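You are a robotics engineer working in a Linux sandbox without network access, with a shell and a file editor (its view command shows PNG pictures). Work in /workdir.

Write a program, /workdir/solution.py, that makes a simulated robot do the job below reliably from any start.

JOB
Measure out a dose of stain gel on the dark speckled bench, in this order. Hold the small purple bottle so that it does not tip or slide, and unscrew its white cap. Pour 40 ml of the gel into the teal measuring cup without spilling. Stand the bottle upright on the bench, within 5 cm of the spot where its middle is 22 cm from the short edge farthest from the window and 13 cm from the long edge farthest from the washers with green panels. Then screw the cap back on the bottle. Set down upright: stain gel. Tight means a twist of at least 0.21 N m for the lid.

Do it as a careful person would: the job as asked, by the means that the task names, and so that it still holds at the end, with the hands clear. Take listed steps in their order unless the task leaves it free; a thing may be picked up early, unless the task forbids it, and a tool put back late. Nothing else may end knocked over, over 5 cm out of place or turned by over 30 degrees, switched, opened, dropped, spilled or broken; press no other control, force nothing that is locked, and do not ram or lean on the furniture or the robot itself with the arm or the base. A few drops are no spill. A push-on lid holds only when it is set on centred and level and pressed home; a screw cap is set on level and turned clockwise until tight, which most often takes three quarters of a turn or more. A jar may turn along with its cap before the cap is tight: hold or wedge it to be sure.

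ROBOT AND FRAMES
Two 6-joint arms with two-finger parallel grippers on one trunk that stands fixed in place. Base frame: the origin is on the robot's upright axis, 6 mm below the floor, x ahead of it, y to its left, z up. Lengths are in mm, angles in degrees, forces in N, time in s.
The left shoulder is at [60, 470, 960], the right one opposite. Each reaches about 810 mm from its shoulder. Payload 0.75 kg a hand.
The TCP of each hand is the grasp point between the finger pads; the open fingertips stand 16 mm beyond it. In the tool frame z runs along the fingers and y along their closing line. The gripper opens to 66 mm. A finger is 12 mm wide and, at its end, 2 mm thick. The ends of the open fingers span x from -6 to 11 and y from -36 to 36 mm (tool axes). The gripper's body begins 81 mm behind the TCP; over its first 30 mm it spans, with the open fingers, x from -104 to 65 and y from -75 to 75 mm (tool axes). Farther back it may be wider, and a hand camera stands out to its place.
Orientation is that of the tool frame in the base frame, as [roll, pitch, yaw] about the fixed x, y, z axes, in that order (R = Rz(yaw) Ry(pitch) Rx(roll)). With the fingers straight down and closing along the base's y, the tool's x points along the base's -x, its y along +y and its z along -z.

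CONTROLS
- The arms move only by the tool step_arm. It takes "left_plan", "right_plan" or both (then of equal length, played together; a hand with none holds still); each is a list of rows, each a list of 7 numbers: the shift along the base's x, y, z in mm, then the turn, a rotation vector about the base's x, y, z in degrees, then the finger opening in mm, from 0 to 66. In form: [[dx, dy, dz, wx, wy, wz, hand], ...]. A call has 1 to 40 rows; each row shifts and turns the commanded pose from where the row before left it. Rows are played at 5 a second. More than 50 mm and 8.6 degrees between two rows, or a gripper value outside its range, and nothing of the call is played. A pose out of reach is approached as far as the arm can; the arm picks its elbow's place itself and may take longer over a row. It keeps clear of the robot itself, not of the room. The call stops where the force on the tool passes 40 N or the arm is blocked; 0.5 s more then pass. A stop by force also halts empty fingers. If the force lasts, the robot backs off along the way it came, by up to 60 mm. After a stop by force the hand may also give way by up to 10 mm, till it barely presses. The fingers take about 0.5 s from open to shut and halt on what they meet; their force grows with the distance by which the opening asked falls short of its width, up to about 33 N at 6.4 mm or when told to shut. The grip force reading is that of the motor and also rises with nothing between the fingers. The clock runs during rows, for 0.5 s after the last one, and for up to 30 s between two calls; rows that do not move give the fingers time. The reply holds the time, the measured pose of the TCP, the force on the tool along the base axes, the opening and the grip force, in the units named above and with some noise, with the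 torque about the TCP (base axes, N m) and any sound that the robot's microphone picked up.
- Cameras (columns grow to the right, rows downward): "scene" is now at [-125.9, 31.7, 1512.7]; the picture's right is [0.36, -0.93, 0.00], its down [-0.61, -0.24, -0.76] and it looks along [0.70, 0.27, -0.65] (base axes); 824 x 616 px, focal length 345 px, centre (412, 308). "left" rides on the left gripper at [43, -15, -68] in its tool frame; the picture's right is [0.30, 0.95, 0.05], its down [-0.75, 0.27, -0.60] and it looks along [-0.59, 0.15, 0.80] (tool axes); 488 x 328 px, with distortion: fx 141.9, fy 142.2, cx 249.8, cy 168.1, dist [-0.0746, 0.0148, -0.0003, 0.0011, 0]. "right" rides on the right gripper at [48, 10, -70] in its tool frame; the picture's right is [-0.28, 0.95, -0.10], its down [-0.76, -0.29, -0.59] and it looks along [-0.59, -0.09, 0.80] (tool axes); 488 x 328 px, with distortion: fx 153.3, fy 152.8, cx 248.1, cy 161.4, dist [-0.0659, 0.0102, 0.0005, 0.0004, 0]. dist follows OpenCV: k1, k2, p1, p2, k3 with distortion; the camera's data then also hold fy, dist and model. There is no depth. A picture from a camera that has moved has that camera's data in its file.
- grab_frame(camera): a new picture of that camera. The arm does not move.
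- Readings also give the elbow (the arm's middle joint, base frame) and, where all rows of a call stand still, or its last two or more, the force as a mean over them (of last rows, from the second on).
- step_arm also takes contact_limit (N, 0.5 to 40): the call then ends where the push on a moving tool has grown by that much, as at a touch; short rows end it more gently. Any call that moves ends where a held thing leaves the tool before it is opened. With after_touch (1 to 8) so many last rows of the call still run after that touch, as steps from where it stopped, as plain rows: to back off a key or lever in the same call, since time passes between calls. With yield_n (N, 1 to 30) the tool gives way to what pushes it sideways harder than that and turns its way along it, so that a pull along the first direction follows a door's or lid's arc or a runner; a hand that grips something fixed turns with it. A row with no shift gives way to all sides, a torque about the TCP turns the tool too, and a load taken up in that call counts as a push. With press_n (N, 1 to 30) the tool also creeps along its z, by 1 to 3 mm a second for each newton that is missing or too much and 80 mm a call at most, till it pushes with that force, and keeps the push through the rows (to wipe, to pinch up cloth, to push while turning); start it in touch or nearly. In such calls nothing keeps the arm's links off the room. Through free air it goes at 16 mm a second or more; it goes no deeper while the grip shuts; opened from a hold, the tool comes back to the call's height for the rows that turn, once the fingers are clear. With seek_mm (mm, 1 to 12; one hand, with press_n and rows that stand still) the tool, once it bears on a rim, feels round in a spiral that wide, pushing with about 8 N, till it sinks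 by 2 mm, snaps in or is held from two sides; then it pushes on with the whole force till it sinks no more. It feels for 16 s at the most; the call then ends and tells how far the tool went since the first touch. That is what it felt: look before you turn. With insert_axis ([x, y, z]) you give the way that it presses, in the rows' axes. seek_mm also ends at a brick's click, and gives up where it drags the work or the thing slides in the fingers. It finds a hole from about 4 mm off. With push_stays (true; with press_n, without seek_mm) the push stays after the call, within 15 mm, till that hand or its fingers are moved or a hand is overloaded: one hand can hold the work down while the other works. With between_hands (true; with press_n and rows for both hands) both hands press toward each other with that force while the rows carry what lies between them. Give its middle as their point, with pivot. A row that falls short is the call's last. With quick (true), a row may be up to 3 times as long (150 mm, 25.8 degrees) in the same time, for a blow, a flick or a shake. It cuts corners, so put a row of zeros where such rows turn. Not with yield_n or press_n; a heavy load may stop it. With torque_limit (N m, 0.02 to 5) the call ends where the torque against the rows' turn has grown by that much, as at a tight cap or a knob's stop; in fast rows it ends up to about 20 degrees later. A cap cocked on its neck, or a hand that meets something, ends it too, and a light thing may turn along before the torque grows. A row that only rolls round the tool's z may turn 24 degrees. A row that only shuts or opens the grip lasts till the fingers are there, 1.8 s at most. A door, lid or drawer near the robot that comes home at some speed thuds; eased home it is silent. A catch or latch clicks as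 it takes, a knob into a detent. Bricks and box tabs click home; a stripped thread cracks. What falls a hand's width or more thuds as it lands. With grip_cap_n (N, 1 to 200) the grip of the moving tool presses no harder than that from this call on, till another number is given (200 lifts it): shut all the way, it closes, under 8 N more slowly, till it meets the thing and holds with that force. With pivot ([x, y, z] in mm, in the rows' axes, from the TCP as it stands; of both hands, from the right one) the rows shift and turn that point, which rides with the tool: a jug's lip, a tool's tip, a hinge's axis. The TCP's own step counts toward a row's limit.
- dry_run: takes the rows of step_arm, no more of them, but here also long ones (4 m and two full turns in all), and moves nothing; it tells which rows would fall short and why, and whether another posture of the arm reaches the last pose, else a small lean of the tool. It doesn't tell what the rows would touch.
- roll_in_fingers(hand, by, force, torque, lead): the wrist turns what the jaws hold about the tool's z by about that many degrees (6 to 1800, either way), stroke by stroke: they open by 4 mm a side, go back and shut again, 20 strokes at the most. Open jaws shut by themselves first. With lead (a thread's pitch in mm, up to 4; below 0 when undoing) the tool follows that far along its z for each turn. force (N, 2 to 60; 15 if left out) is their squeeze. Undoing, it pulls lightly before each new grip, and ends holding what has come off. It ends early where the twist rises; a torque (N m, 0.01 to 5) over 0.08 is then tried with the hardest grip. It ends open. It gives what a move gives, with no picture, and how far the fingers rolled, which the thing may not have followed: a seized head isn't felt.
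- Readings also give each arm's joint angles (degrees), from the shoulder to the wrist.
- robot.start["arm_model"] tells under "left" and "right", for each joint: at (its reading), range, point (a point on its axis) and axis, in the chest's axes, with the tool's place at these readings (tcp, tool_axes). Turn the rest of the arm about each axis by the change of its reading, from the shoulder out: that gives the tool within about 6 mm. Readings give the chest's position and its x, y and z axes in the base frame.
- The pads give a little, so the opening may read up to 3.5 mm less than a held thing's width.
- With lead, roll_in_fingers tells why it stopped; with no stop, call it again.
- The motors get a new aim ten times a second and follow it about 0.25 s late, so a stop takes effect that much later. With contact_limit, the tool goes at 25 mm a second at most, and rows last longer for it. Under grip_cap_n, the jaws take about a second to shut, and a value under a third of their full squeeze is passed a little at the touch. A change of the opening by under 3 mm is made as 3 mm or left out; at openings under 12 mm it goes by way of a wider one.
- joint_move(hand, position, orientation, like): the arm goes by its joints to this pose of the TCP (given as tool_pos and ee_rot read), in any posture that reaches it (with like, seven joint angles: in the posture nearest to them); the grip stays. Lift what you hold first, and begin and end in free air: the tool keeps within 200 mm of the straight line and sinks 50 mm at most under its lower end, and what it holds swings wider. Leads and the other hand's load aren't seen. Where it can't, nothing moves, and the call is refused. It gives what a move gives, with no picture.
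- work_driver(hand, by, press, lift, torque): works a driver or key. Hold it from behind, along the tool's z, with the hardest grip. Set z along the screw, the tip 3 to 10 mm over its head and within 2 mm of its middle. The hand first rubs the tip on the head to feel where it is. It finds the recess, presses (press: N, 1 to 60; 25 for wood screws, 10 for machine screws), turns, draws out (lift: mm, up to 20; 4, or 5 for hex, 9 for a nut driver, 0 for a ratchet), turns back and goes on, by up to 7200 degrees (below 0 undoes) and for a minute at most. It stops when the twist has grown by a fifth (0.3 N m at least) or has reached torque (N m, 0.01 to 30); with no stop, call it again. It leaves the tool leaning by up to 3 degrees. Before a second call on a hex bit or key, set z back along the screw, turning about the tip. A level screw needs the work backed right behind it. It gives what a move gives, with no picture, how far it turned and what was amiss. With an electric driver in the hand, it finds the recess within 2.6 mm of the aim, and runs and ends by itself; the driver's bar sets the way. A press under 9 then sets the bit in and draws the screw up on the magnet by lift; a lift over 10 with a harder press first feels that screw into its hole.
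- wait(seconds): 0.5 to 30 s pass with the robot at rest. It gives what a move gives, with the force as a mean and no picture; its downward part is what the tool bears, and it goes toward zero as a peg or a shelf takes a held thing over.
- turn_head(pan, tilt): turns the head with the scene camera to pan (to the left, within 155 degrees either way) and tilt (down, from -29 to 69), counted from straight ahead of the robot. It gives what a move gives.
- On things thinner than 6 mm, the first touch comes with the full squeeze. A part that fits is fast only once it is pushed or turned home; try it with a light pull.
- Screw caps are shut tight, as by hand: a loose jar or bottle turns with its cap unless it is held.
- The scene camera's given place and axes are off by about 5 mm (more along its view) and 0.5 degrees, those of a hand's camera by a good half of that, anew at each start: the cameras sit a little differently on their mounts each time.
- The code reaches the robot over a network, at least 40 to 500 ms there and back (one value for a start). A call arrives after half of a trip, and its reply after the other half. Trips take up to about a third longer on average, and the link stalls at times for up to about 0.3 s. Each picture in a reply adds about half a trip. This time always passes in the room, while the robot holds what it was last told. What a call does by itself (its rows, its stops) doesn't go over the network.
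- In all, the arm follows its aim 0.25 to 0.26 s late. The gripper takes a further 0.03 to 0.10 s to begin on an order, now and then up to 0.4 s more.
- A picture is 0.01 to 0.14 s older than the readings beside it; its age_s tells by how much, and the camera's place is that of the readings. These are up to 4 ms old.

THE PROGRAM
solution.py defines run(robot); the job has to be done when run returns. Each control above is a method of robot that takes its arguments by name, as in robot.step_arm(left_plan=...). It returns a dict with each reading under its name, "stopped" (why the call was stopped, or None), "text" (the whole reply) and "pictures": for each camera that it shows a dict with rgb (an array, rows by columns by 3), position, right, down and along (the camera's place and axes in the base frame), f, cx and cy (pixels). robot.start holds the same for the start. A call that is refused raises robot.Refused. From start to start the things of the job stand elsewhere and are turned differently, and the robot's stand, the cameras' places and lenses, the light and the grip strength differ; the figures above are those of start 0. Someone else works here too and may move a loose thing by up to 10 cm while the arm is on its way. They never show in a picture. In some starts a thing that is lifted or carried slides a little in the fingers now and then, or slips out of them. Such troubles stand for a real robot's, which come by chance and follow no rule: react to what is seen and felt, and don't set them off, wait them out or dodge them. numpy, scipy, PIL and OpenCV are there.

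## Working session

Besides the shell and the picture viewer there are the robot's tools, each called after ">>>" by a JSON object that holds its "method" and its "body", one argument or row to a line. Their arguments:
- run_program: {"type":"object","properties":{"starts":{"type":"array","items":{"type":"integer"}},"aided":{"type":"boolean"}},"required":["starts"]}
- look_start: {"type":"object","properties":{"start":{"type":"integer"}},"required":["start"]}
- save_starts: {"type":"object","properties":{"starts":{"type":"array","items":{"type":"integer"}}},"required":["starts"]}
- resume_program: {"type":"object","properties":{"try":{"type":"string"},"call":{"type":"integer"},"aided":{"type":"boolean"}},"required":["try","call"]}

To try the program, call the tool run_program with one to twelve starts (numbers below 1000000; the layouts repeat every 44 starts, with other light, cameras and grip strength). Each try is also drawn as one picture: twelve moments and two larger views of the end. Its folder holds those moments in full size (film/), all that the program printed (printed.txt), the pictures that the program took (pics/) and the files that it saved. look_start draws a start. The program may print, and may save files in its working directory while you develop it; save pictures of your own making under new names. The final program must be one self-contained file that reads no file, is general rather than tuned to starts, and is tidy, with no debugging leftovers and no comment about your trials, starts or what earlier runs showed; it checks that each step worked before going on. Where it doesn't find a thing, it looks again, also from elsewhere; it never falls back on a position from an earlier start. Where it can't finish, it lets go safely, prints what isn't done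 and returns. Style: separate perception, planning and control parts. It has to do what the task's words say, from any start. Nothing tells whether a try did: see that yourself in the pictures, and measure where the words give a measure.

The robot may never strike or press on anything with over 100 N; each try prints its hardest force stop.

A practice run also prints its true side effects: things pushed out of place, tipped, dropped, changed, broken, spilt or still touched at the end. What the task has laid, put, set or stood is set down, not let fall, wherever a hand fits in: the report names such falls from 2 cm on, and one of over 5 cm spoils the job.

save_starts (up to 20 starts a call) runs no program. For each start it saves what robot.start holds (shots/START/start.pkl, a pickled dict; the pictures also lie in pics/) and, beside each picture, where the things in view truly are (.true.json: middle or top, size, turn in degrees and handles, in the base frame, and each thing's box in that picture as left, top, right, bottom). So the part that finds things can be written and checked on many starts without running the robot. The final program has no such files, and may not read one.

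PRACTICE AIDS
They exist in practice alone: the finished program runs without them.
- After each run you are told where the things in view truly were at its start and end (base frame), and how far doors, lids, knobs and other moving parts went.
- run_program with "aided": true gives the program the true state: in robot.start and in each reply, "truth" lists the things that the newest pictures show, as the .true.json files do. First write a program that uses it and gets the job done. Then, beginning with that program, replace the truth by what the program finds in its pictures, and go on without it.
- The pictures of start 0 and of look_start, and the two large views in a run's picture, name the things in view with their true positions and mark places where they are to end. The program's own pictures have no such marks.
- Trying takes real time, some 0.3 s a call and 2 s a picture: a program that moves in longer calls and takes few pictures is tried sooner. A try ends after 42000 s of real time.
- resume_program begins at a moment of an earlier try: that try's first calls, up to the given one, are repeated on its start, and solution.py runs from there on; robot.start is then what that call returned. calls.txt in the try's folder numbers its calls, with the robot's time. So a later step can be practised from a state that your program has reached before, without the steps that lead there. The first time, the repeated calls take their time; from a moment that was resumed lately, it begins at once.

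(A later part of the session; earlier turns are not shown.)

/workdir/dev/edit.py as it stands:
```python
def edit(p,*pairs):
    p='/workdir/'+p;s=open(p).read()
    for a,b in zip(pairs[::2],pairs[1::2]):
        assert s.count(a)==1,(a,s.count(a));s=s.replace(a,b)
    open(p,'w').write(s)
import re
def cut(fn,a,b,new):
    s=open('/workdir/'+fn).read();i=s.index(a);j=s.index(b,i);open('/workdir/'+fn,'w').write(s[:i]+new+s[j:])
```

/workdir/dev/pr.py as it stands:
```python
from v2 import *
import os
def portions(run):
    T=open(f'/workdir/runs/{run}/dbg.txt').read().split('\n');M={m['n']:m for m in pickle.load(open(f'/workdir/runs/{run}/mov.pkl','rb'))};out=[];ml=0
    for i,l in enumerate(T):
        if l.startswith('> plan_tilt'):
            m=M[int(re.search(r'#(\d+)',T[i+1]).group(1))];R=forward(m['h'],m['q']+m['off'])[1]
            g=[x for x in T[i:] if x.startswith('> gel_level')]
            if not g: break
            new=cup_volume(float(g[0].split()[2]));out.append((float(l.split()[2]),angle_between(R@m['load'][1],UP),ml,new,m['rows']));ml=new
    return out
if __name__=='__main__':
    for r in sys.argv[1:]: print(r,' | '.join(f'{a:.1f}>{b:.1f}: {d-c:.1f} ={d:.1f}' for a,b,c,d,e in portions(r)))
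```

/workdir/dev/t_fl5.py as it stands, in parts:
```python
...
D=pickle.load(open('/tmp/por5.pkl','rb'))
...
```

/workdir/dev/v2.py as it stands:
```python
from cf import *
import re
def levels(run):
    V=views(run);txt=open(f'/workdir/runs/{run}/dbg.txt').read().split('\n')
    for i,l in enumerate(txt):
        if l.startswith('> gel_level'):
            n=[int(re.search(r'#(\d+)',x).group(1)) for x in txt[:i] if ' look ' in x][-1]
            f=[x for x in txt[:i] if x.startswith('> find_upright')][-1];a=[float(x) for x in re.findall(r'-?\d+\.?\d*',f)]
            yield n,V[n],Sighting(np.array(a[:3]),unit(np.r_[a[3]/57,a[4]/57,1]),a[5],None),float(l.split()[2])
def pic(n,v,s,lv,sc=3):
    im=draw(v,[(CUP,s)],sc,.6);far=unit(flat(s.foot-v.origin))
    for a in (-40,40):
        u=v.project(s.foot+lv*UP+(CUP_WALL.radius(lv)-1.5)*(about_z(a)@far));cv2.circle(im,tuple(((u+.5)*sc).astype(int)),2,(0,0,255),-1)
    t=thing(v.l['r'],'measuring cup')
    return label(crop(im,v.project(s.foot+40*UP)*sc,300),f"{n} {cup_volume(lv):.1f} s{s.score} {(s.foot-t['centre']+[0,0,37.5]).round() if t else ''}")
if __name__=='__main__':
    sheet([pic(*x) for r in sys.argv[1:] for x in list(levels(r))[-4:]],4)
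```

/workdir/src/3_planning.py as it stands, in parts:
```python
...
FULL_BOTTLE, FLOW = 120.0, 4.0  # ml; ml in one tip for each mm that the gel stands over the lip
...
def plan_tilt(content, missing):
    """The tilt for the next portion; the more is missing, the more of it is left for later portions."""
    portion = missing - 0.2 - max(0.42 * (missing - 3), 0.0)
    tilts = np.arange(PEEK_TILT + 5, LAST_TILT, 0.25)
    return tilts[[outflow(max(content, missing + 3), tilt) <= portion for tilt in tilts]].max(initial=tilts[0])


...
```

```bash
cd /workdir; wc -l src/*.py; grep -n "def plan_tilt" -A45 src/3_planning.py; cat dev/mk.sh
```

```text
  130 src/0_geometry.py
  476 src/1_perception.py
   97 src/2_survey.py
  304 src/3_planning.py
  200 src/4_control.py
  687 src/5_job.py
 1894 total
279:def plan_tilt(content, missing):
280-    """The tilt for the next portion; the more is missing, the more of it is left for later portions."""
281-    portion = missing - 0.2 - max(0.42 * (missing - 3), 0.0)
282-    tilts = np.arange(PEEK_TILT + 5, LAST_TILT, 0.25)
283-    return tilts[[outflow(max(content, missing + 3), tilt) <= portion for tilt in tilts]].max(initial=tilts[0])
284-
285-
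286-class Dose:
287-    """How much gel the cup shows, how much more was due without showing, and what the bottle still has."""
288-
289-    def __init__(self):
290-        self.shown, self.unseen, self.content = 0.0, 0.0, FULL_BOTTLE
291-
292-    @property
293-    def poured(self):
294-        """Gel that doesn't show counts once it is more than the flow can be misjudged by."""
295-        return self.shown + (self.unseen if self.unseen > FLOW_DOUBT else 0.0)
296-
297-    def note(self, tilt, shown):
298-        """Take in what the cup shows after a tip to a tilt."""
299-        due, rise = outflow(self.content, tilt), max(shown - self.shown, 0.0)
300-        if self.shown > 3 and rise < 1.5 and self.unseen + due > 3.5:
301-            self.unseen, self.content = self.unseen + due, self.content - due
302-        else:
303-            share = due / (due + self.unseen) if self.unseen else 1.0
304-            self.shown, self.unseen, self.content = shown, 0.0, content_after(tilt, share * rise)
#!/bin/sh
# usage: mk.sh experiment.py...   -> solution.py with debugging
cd /workdir && cat src/[0-5]*.py "$@" dev/dbg.py > solution.py && python -c "import ast;ast.parse(open('solution.py').read())"
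```

```bash
cd /workdir; grep -n "plan_tilt\|class Dose\|PORTION" src/*.py; grep -n "class Dose" -A45 src/*.py | cut -d- -f3- | head -70; cat dev/t_fl5.py | head -60
```

```text
src/3_planning.py:279:def plan_tilt(content, missing):
src/3_planning.py:286:class Dose:
src/5_job.py:569:        self.tip_to(plan_tilt(self.dose.content, DOSE - self.dose.poured))
src/3_planning.py:286:class Dose:
    """How much gel the cup shows, how much more was due without showing, and what the bottle still has."""

    def __init__(self):
        self.shown, self.unseen, self.content = 0.0, 0.0, FULL_BOTTLE

    @property
    def poured(self):
        """Gel that doesn't show counts once it is more than the flow can be misjudged by."""
        return self.shown + (self.unseen if self.unseen > FLOW_DOUBT else 0.0)

    def note(self, tilt, shown):
        """Take in what the cup shows after a tip to a tilt."""
        due, rise = outflow(self.content, tilt), max(shown - self.shown, 0.0)
        if self.shown > 3 and rise < 1.5 and self.unseen + due > 3.5:
            self.unseen, self.content = self.unseen + due, self.content - due
        else:
            share = due / (due + self.unseen) if self.unseen else 1.0
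            self.shown, self.unseen, self.content = shown, 0.0, content_after(tilt, share * rise)
from pr import *
import glob
from scipy.optimize import brentq, minimize
if not os.path.exists('/tmp/por5.pkl'):
    D={}
    for d in sorted(glob.glob('/workdir/runs/0*')):
        r=os.path.basename(d)
        if not (18<=int(r[:3])<=22 or int(r[:3])>26): continue
        try: D[r]=portions(r)
        except Exception: pass
    pickle.dump(D,open('/tmp/por5.pkl','wb'))
D=pickle.load(open('/tmp/por5.pkl','rb'))
heights,heads=np.arange(2.5,LIP,1.),np.arange(-5,60.,.5)
radii=np.interp(heights,*np.vstack([LABEL.profile[:2],CONE.profile]).T)-1.2
import functools
@functools.lru_cache(None)
def vols(tilt):
    slope=np.radians(90-tilt)
    s=np.clip(((LIP-heights)*np.tan(slope)-radii[-1]+heads[:,None]/np.cos(slope))/radii,-1,1)
    return (radii**2*(np.arccos(-s)+s*np.sqrt(1-s**2))).sum(1)/1000
def out(c,t,p):
    v=vols(round(t-p[3],2))*p[2];l=c
    for _ in range(20): l=l-p[0]*max(np.interp(l,v,heads),0)**p[1]/20
    return c-l
def errs(p,runs):
    E={}
    for r in runs:
        P=D[r]
        for k,(a,t,c,d,_) in enumerate(P[:-1]):
            if d-c<5: continue
            try: c0=brentq(lambda x:out(x,t,p)-(d-c),0,200,xtol=.01)
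            except ValueError: c0=200
            left=c0-(d-c);tot=d
            for a2,t2,c2,d2,_ in P[k+1:]:
                o=out(left,t2,p);left-=o;tot+=o
            E[r,k]=(tot-P[-1][3],d)
    return E
if __name__=='__main__':
    runs=[r for r in D if r!='022_start33' and D[r]]
    def rep(p):
        e=np.array(list(errs(p,runs).values()));print(np.round(p,2).tolist(),len(e),[(round(e[m,0].mean(),1),round(e[m,0].std(),1),round(e[m,0].min(),1),round(e[m,0].max(),1)) for m in (e[:,1]<18,(e[:,1]>=18)&(e[:,1]<30),e[:,1]>=30)],errs(p,['022_start33']))
    rep([4,1,1,0])
    for free,p0 in (([0],[4,1,1,0]),([0,1],[3,1.2,1,0]),([0,1,2],[3,1.2,1,0]),([0,1,3],[3,1.2,1,1])):
        def full(x):
            p=np.array(p0,float);p[free]=x;return p
        res=minimize(lambda x:np.mean([e[0]**2 for e in errs(full(x),runs).values()]),np.array(p0,float)[free],method='Nelder-Mead',options=dict(xatol=.02,fatol=.02,initial_simplex=np.array(p0,float)[free]*(1+.2*np.vstack([np.zeros(len(free)),np.eye(len(free))]))))
        rep(full(res.x))
```

```bash
cd /workdir; sed -n 240,278p src/3_planning.py; sed -n 535,610p src/5_job.py; cat dev/pr.py | head -30
```

```text
def plan_peek(hand, view, load, cup, posts, near, tilt, depth):
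    """Pose from which the pouring hand's camera looks past its tilted bottle into the cup."""
    sights = []
    for pitch in (8.0, 16.0, 23.0, 30.0, 37.0):
        axes = tilted(hand, side_grip(0.0, pitch), load, tilt)
        for aside, rise, reach in itertools.product(range(34, 59, 6), (0, 8, 16), (165, 190, 220, 255)):
            sight = axes @ turn([SIDE[hand] * aside, 0, 0]) @ about_y(-rise)[:, 2]
            tcp = cup + 30 * UP - reach * sight - axes @ view.mount[0]
            cost = sight_cost(view.carried(tcp, axes), tcp, axes, load, cup, depth)
            sights.append(Pose(cost + excess(clearance(bottle_spheres(load), tcp, axes, posts), 40, 10), tcp, axes))
    plans = []
    for sight in sorted(sights, key=lambda pose: pose.cost)[:50]:
        for heading in headings_around(hand, cup, 40):
            tcp, axes = cup + about_z(heading) @ (sight.tcp - cup), about_z(heading) @ sight.axes
            detour = np.abs(inverse(hand, tcp, axes) - near).max() / 400
            plans.append(Pose(sight.cost + strain(hand, tcp, axes, posts, 42.0) + detour, tcp, axes))
    return cheapest(plans)


def outflow(content, tilt):
    """Millilitres that one tip to a tilt lets out: the gel flows the faster the higher it stands over the lip."""
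    heights, heads = np.arange(2.5, LIP, 1.0), np.arange(0.0, 60.0, 0.5)
    radii = np.interp(heights, *np.vstack([LABEL.profile[:2], CONE.profile]).T) - 1.2
    slope = np.radians(90.0 - tilt)
    surface = np.clip(((LIP - heights) * np.tan(slope) - radii[-1] + heads[:, None] / np.cos(slope)) / radii, -1, 1)
    volumes = (radii ** 2 * (np.arccos(-surface) + surface * np.sqrt(1 - surface ** 2))).sum(1) / 1000
    left = content
    for _ in range(20):
        left = left - FLOW * np.interp(left, volumes, heads) / 20
    return content - left


def content_after(tilt, amount):
    """The most gel that can be left in the bottle after a tip to a tilt has let this amount out."""
    contents = np.arange(amount, amount + FULL_BOTTLE, 0.25)
    return contents[outflow(contents, tilt) <= amount + 0.1].max() - amount


        for _ in range(3):
            seen = self.see_cup(scene.cup, LOOK_TILT, CUP_RIM)
            if seen is not None:
                return seen.foot
            aside = body_grip(scene.cup, bearing(scene.cup - SHOULDER[arm.hand]), 180)
            arm.swing(hover(arm.hand, *aside, scene.survey.height + 200), step=4)
            scene.find("cup")
        raise Trouble("the cup isn't to be seen from the hand")

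    def tip_to(self, tilt):
        """Roll the bottle to a tilt, the last of the way slowly, hold it there a moment and roll it back."""
        arm = self.holder

        def roll_through(tilts):
            start, axes = arm.aim, arm.pose[1]
            arm.play([start + roll_to_tilt(arm.hand, axes, arm.load, t) * np.eye(6)[5] for t in tilts])

        def tilt_now():
            return angle_between(arm.carried[1], UP)

        roll_through([*np.arange(tilt_now(), tilt - 5, 3.0)[1:], *np.arange(tilt - 5, tilt - 0.5), *[tilt] * 9])
        self.tilt, self.unread = tilt_now(), True
        roll_through([*np.arange(self.tilt - 2, PEEK_TILT, -4.0), PEEK_TILT])

    def pour_portion(self, cup):
        """Pour a portion that stays short of the dose, unless the cup has been moved; tells whether it did."""
        arm = self.holder
        pour = plan_pour(arm.hand, arm.load, cup, self.scene.posts)
        axes = tilted(arm.hand, pour.axes, arm.load, min(self.tilt, PEEK_TILT))
        arm.swing(inverse(arm.hand, pour.tcp + 45 * UP, axes), step=3)
        self.check_load(arm)
        if self.scene.has_changed("cup"):
            return False
        arm.go(pour_pose(arm.hand, axes, arm.load, cup)[0], axes, within=7, stride=14)
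        self.tip_to(plan_tilt(self.dose.content, DOSE - self.dose.poured))
        arm.take_stock()
        arm.shift(50 * UP, stride=14)
        return True

    def read_dose(self, cup):
        """Look into the cup and note how much it holds; gives its place."""
        for believable_drop in (2.5, 5.0, 10.0):
            seen = self.see_cup(cup, PEEK_TILT, 0)
            shown = seen and cup_volume(gel_level(self.holder.view, seen))
            if seen is not None and shown > self.dose.shown - believable_drop:
                self.dose.note(self.tilt, shown)
                self.unread = False
                return seen.foot
            cup = self.reach_cup()
        raise Trouble("the level in the cup isn't to be seen")

    # ---- the steps ----

    def open_bottle(self):
        if self.scene.corner is None:
            for arm in self.rig.arms.values():
                arm.unfold()
            self.scene.explore()
        else:
            self.let_go()
            self.scene.find("bottle", "cup")
        self.take_bottle()
        aloft = self.present_bottle()
        self.unscrew()
        if not aloft:  # let the bottle settle upright before it is lifted
            self.hold = self.hold._replace(foot=self.lower_bottle(self.holder, self.holder.carried[0]))

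    def pour(self):
        if self.shape is not OPEN_BOTTLE:
            raise Trouble("the bottle isn't open")
        self.hold_bottle()
        self.scene.has_changed("cup")
        self.lift_bottle(self.holder)
        cup = self.reach_cup()
        for _ in range(14):
            cup = self.read_dose(cup) if self.unread or self.pour_portion(cup) else self.reach_cup()
from v2 import *
import os
def portions(run):
    T=open(f'/workdir/runs/{run}/dbg.txt').read().split('\n');M={m['n']:m for m in pickle.load(open(f'/workdir/runs/{run}/mov.pkl','rb'))};out=[];ml=0
    for i,l in enumerate(T):
        if l.startswith('> plan_tilt'):
            m=M[int(re.search(r'#(\d+)',T[i+1]).group(1))];R=forward(m['h'],m['q']+m['off'])[1]
            g=[x for x in T[i:] if x.startswith('> gel_level')]
            if not g: break
            new=cup_volume(float(g[0].split()[2]));out.append((float(l.split()[2]),angle_between(R@m['load'][1],UP),ml,new,m['rows']));ml=new
    return out
if __name__=='__main__':
    for r in sys.argv[1:]: print(r,' | '.join(f'{a:.1f}>{b:.1f}: {d-c:.1f} ={d:.1f}' for a,b,c,d,e in portions(r)))
```

```bash
cd /workdir/dev; python - <<'E'
from t_fl5 import *
for r,P in D.items():
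    print(r, ' '.join('%.0f:%.0f'%(t,d) for a,t,c,d,_ in P))
E
for d in ../runs/032*; do echo $d $(grep -i "ml" $d/printed.txt | grep -o "[0-9]* ml" | tr -d 'ml\n'); done
```

```text
018_start11 79:0 87:0 95:21 95:30 95:33 95:34 96:38 95:38
018_start16 80:0 87:9 92:27 92:38
018_start20 79:0 87:0 95:24 95:32 96:38
018_start30 80:0 87:12 91:27 92:36 91:37 91:37 91:37 91:39
018_start34 80:0 88:11 91:26 92:38
018_start39 79:0 87:13 90:34 89:36 90:38 89:39
018_start4 80:0 88:17 91:35 90:41
018_start42 79:0 87:0 94:20 95:34 95:36 95:41
019_start11 79:0 87:0 94:18 95:29 96:35 96:36 96:38 96:39
019_start12 79:0 86:0 94:14 95:28 95:32 96:36 96:38 95:36 96:38 96:39
019_start14 79:0 87:9 93:29 94:42
019_start15 
019_start28 80:0 88:13 91:33 90:36 90:36 90:38 90:39
019_start3 79:0 87:11 91:32 90:34 91:36 91:36 91:37 91:38 91:39
019_start35 79:0 86:0 94:20 95:29 96:35 96:36 96:37 96:39
019_start42 79:0 87:0 95:27 94:34 96:40
019_start5 79:0 87:14 90:31 90:37 90:38 89:38 90:39
019_start7 80:0 88:12 93:33 93:42
019_start8 79:0 87:14 90:26 91:39
019_start9 79:0 87:0 94:21 95:31 96:38 96:32 96:40
020_start13 80:0 87:10 92:32 91:37 91:38 91:39
020_start15 79:0 87:14 91:29 91:37 91:38 90:39
020_start17 80:0 88:6 95:27 96:40
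020_start18 79:0 87:0 95:22 95:32 96:38 95:39
020_start19 79:0 87:9 92:28 92:38 91:38 91:39
020_start21 80:0 87:9 92:21 94:36 93:39
020_start22 79:0 87:12 91:30 90:38 90:38 90:39
020_start24 79:0 87:21 88:32 88:36 88:37 88:38 88:38 88:39
020_start25 80:0 87:7 93:26 94:40
020_start27 79:0 87:0 94:25 95:36 94:37 94:37 95:39
020_start42 79:0 87:0 94:21 95:35 94:37 95:38 95:39
020_start8 79:0 87:13 90:29 91:37 91:39
022_start17 79:0 86:0 94:23 95:39
022_start29 79:0 87:0 94:20 95:30 96:37 97:42
022_start31 78:0 85:18 87:31 87:32 88:37 88:39 88:39
022_start32 78:0 85:0 92:13 94:25 95:35 96:37 96:40
022_start33 78:0 85:0 91:27 91:26 93:26 95:46
022_start36 78:0 85:12 88:29 88:33 89:36 88:38 88:39 87:38 87:39 88:39
022_start37 78:0 85:0 92:11 94:26 95:32 95:36 96:40
022_start38 78:0 85:0 91:24 92:32 92:38 92:39 91:39 91:39
022_start40 79:0 85:12 89:25 90:36 89:37 90:38 90:39
022_start41 79:0 85:15 88:26 88:34 88:36 88:37 88:38 87:38 87:38 88:38 88:39 87:39
022_start42 78:0 85:0 92:11 94:27 95:35 96:39
022_start43 79:0 86:9 90:32 89:33 90:37 90:39 90:41
027_start100 79:0 86:0 93:19 94:26 95:34 96:37 96:39
027_start137 78:0 85:0 92:14 94:29 95:36 96:41
027_start204 78:0 85:0 92:24 93:32 93:36 94:38 94:39 93:39
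027_start318 79:0 87:10 91:31 91:31 91:31
027_start33 78:0 86:8 90:24 92:34 92:38 91:38 91:39 92:39
027_start426 79:0 85:17 88:29 89:36 90:39 90:39
027_start529 78:0 86:9 90:25 91:36 91:38 91:39
027_start55 78:0 85:12 89:27 89:30 90:35 90:36 90:37 91:39
027_start642 78:0 86:10 90:27 90:34 90:38 90:38 91:39
027_start67 78:0 86:0 93:11 94:26 95:31 96:36 96:36 96:37 96:38 96:39
027_start750 78:0 85:0 92:24 92:33 93:36 93:39
027_start871 78:0 85:0 92:11 94:26 95:33 95:33 96:38 96:38 96:39
028_start318 
029_start529 
030_start67 
031_start67 
../runs/032_start10066 39
../runs/032_start1012 39
../runs/032_start20059 38
../runs/032_start2027 40
../runs/032_start30049 39
../runs/032_start3040 40 44 44
../runs/032_start4011 40
../runs/032_start5025 40
../runs/032_start6042 41
../runs/032_start7012 39
../runs/032_start8028 41
../runs/032_start9044 39
```

```bash
cd /workdir/dev; python - <<'E'
from edit import *
edit('src/3_planning.py','''def plan_tilt(content, missing):
    """The tilt for the next portion; the more is missing, the more of it is left for later portions."""
    portion = missing - 0.2 - max(0.42 * (missing - 3), 0.0)
''','''def plan_tilt(content, missing, last_portion):
    """The tilt for the next portion; the more is missing or came last time, the more is left for later portions."""
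    portion = max(missing - max(0.42 * (missing - 2.5), 0.2 * last_portion), 0.3 * missing)
''','''        self.shown, self.unseen, self.content = 0.0, 0.0, FULL_BOTTLE
''','''        self.shown, self.unseen, self.content, self.last_portion = 0.0, 0.0, FULL_BOTTLE, 0.0
''','''        if self.shown > 3 and rise < 1.5''','''        self.last_portion = rise
        if self.shown > 3 and rise < 1.5''')
edit('src/5_job.py','DOSE - self.dose.poured))','DOSE - self.dose.poured, self.dose.last_portion))','for _ in range(14):\n            cup = self.read','for _ in range(16):\n            cup = self.read')
E
cd /workdir; sed -n 608,690p src/5_job.py; sh dev/mk.sh; cd dev; timeout 560 python mock.py 5 23 2>&1 | tail -20
```

```text
        cup = self.reach_cup()
        for _ in range(16):
            cup = self.read_dose(cup) if self.unread or self.pour_portion(cup) else self.reach_cup()
            if self.dose.poured > DOSE - 1.3:
                break
        if abs(self.dose.poured - DOSE) > 4:
            raise Trouble(f"the cup holds {self.dose.poured:.0f} ml")

    def stand_at_goal(self):
        if self.hold is None:
            raise Trouble("the bottle wasn't found")
        self.retire_turner()
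        self.hold_bottle()
        where = self.holder.hand, self.scene.goal, self.scene.posts
        plan = plan_at_goal(plan_hold, *where)
        if plan.cost > TOO_AWKWARD or self.shape is SHUT_BOTTLE:
            plan = plan_at_goal(plan_grasp, *where)
        self.hold = plan._replace(foot=self.stand_bottle(self.holder, plan))

    def close_bottle(self):
        if self.shape is not OPEN_BOTTLE:
            raise Trouble("the cap wasn't taken off")
        self.check_cap()
        self.hold_bottle()
        self.present_bottle()
        self.seat_cap()
        self.tighten()

    def return_bottle(self):
        """Bring the bottle back to its spot if it had to be lifted to be closed."""
        if self.hold is not None and norm(self.hold.foot - self.scene.goal) > SPOT_RADIUS - 5:
            self.stand_at_goal()

    def let_go(self):
        """Set down whatever is still held, and take the hands away."""
        self.retire_turner()
        if self.holder.load:
            self.put_aside(self.holder)
        self.withdraw(self.holder)
        if self.turner.load:
            self.lay_cap_down()

    def retire_turner(self):
        if not self.turner.load and self.turner.opening < AJAR:
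            self.turner.release(AJAR)
        self.withdraw(self.turner)

    def lay_cap_down(self):
        turner, scene = self.turner, self.scene
        posts = np.vstack([scene.posts, posts_at(self.hold.foot, 25.0, LIP)])
        _, tcp, axes = plan_lay_down(turner.hand, free_places(scene.corner, scene.survey.room, posts), posts)
        turner.swing(inverse(turner.hand, tcp + 150 * UP, axes))
        turner.go(tcp, axes, within=4, stride=10)
        turner.release(AJAR)
        turner.go(tcp + 150 * UP, axes, within=25)
        turner.park()

    def check_result(self):
        if self.hold is not None:
            self.scene.find("bottle", "cup")
            if norm(self.scene.bottle - self.scene.goal) > SPOT_RADIUS:
                raise Trouble("the bottle stands too far from its spot")


def run(robot):
    job = Job(robot)
    steps = [("unscrewing the cap", job.open_bottle), ("pouring 40 ml", job.pour),
             ("standing the bottle on its spot", job.stand_at_goal), ("screwing the cap on", job.close_bottle),
             ("bringing the bottle back to its spot", job.return_bottle), ("taking the hands away", job.let_go),
             ("leaving bottle and cup in place", job.check_result)]
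    for task, step in steps:
        for tries_left in (2, 1, 0):
            try:
                step()
                break
            except (Trouble, robot.Refused, np.linalg.LinAlgError) as trouble:
                if not (isinstance(trouble, Slipped) and tries_left):
                    print(f"Not done: {task} ({trouble}).")
                    break
    print(f"The cup holds about {job.dose.poured:.0f} ml.")
5 t479 n288 p64 ml40.5 sp0 goal6 ang0 {'missneck': (-4, 208), 'bottlel': (-1, 209), 'hands': (-6, 214)} The cup holds about 40 ml. 60s
23 t501 n308 p74 ml39.7 sp0 goal19 ang0 {'missneck': (-4, 238), 'bottlel': (-1, 239)} The cup holds about 40 ml. 68s
```

```bash
cd /workdir; cat src/[0-5]*.py > solution.py; python -c "import solution"; awk 'length>120' solution.py | wc -l; cp solution.py dev/solution_v33.py; python -c "
print([44*(1000+137*i)+l for i,l in enumerate([6,8,13,15,17,18,19,21,22,25,27,29,31,32,36,37,38,40,42,43,11,23,39])])"
```

```text
0
[44006, 50036, 56069, 62099, 68129, 74158, 80187, 86217, 92246, 98277, 104307, 110337, 116367, 122396, 128428, 134457, 140486, 146516, 152546, 158575, 164571, 170611, 176655]
```

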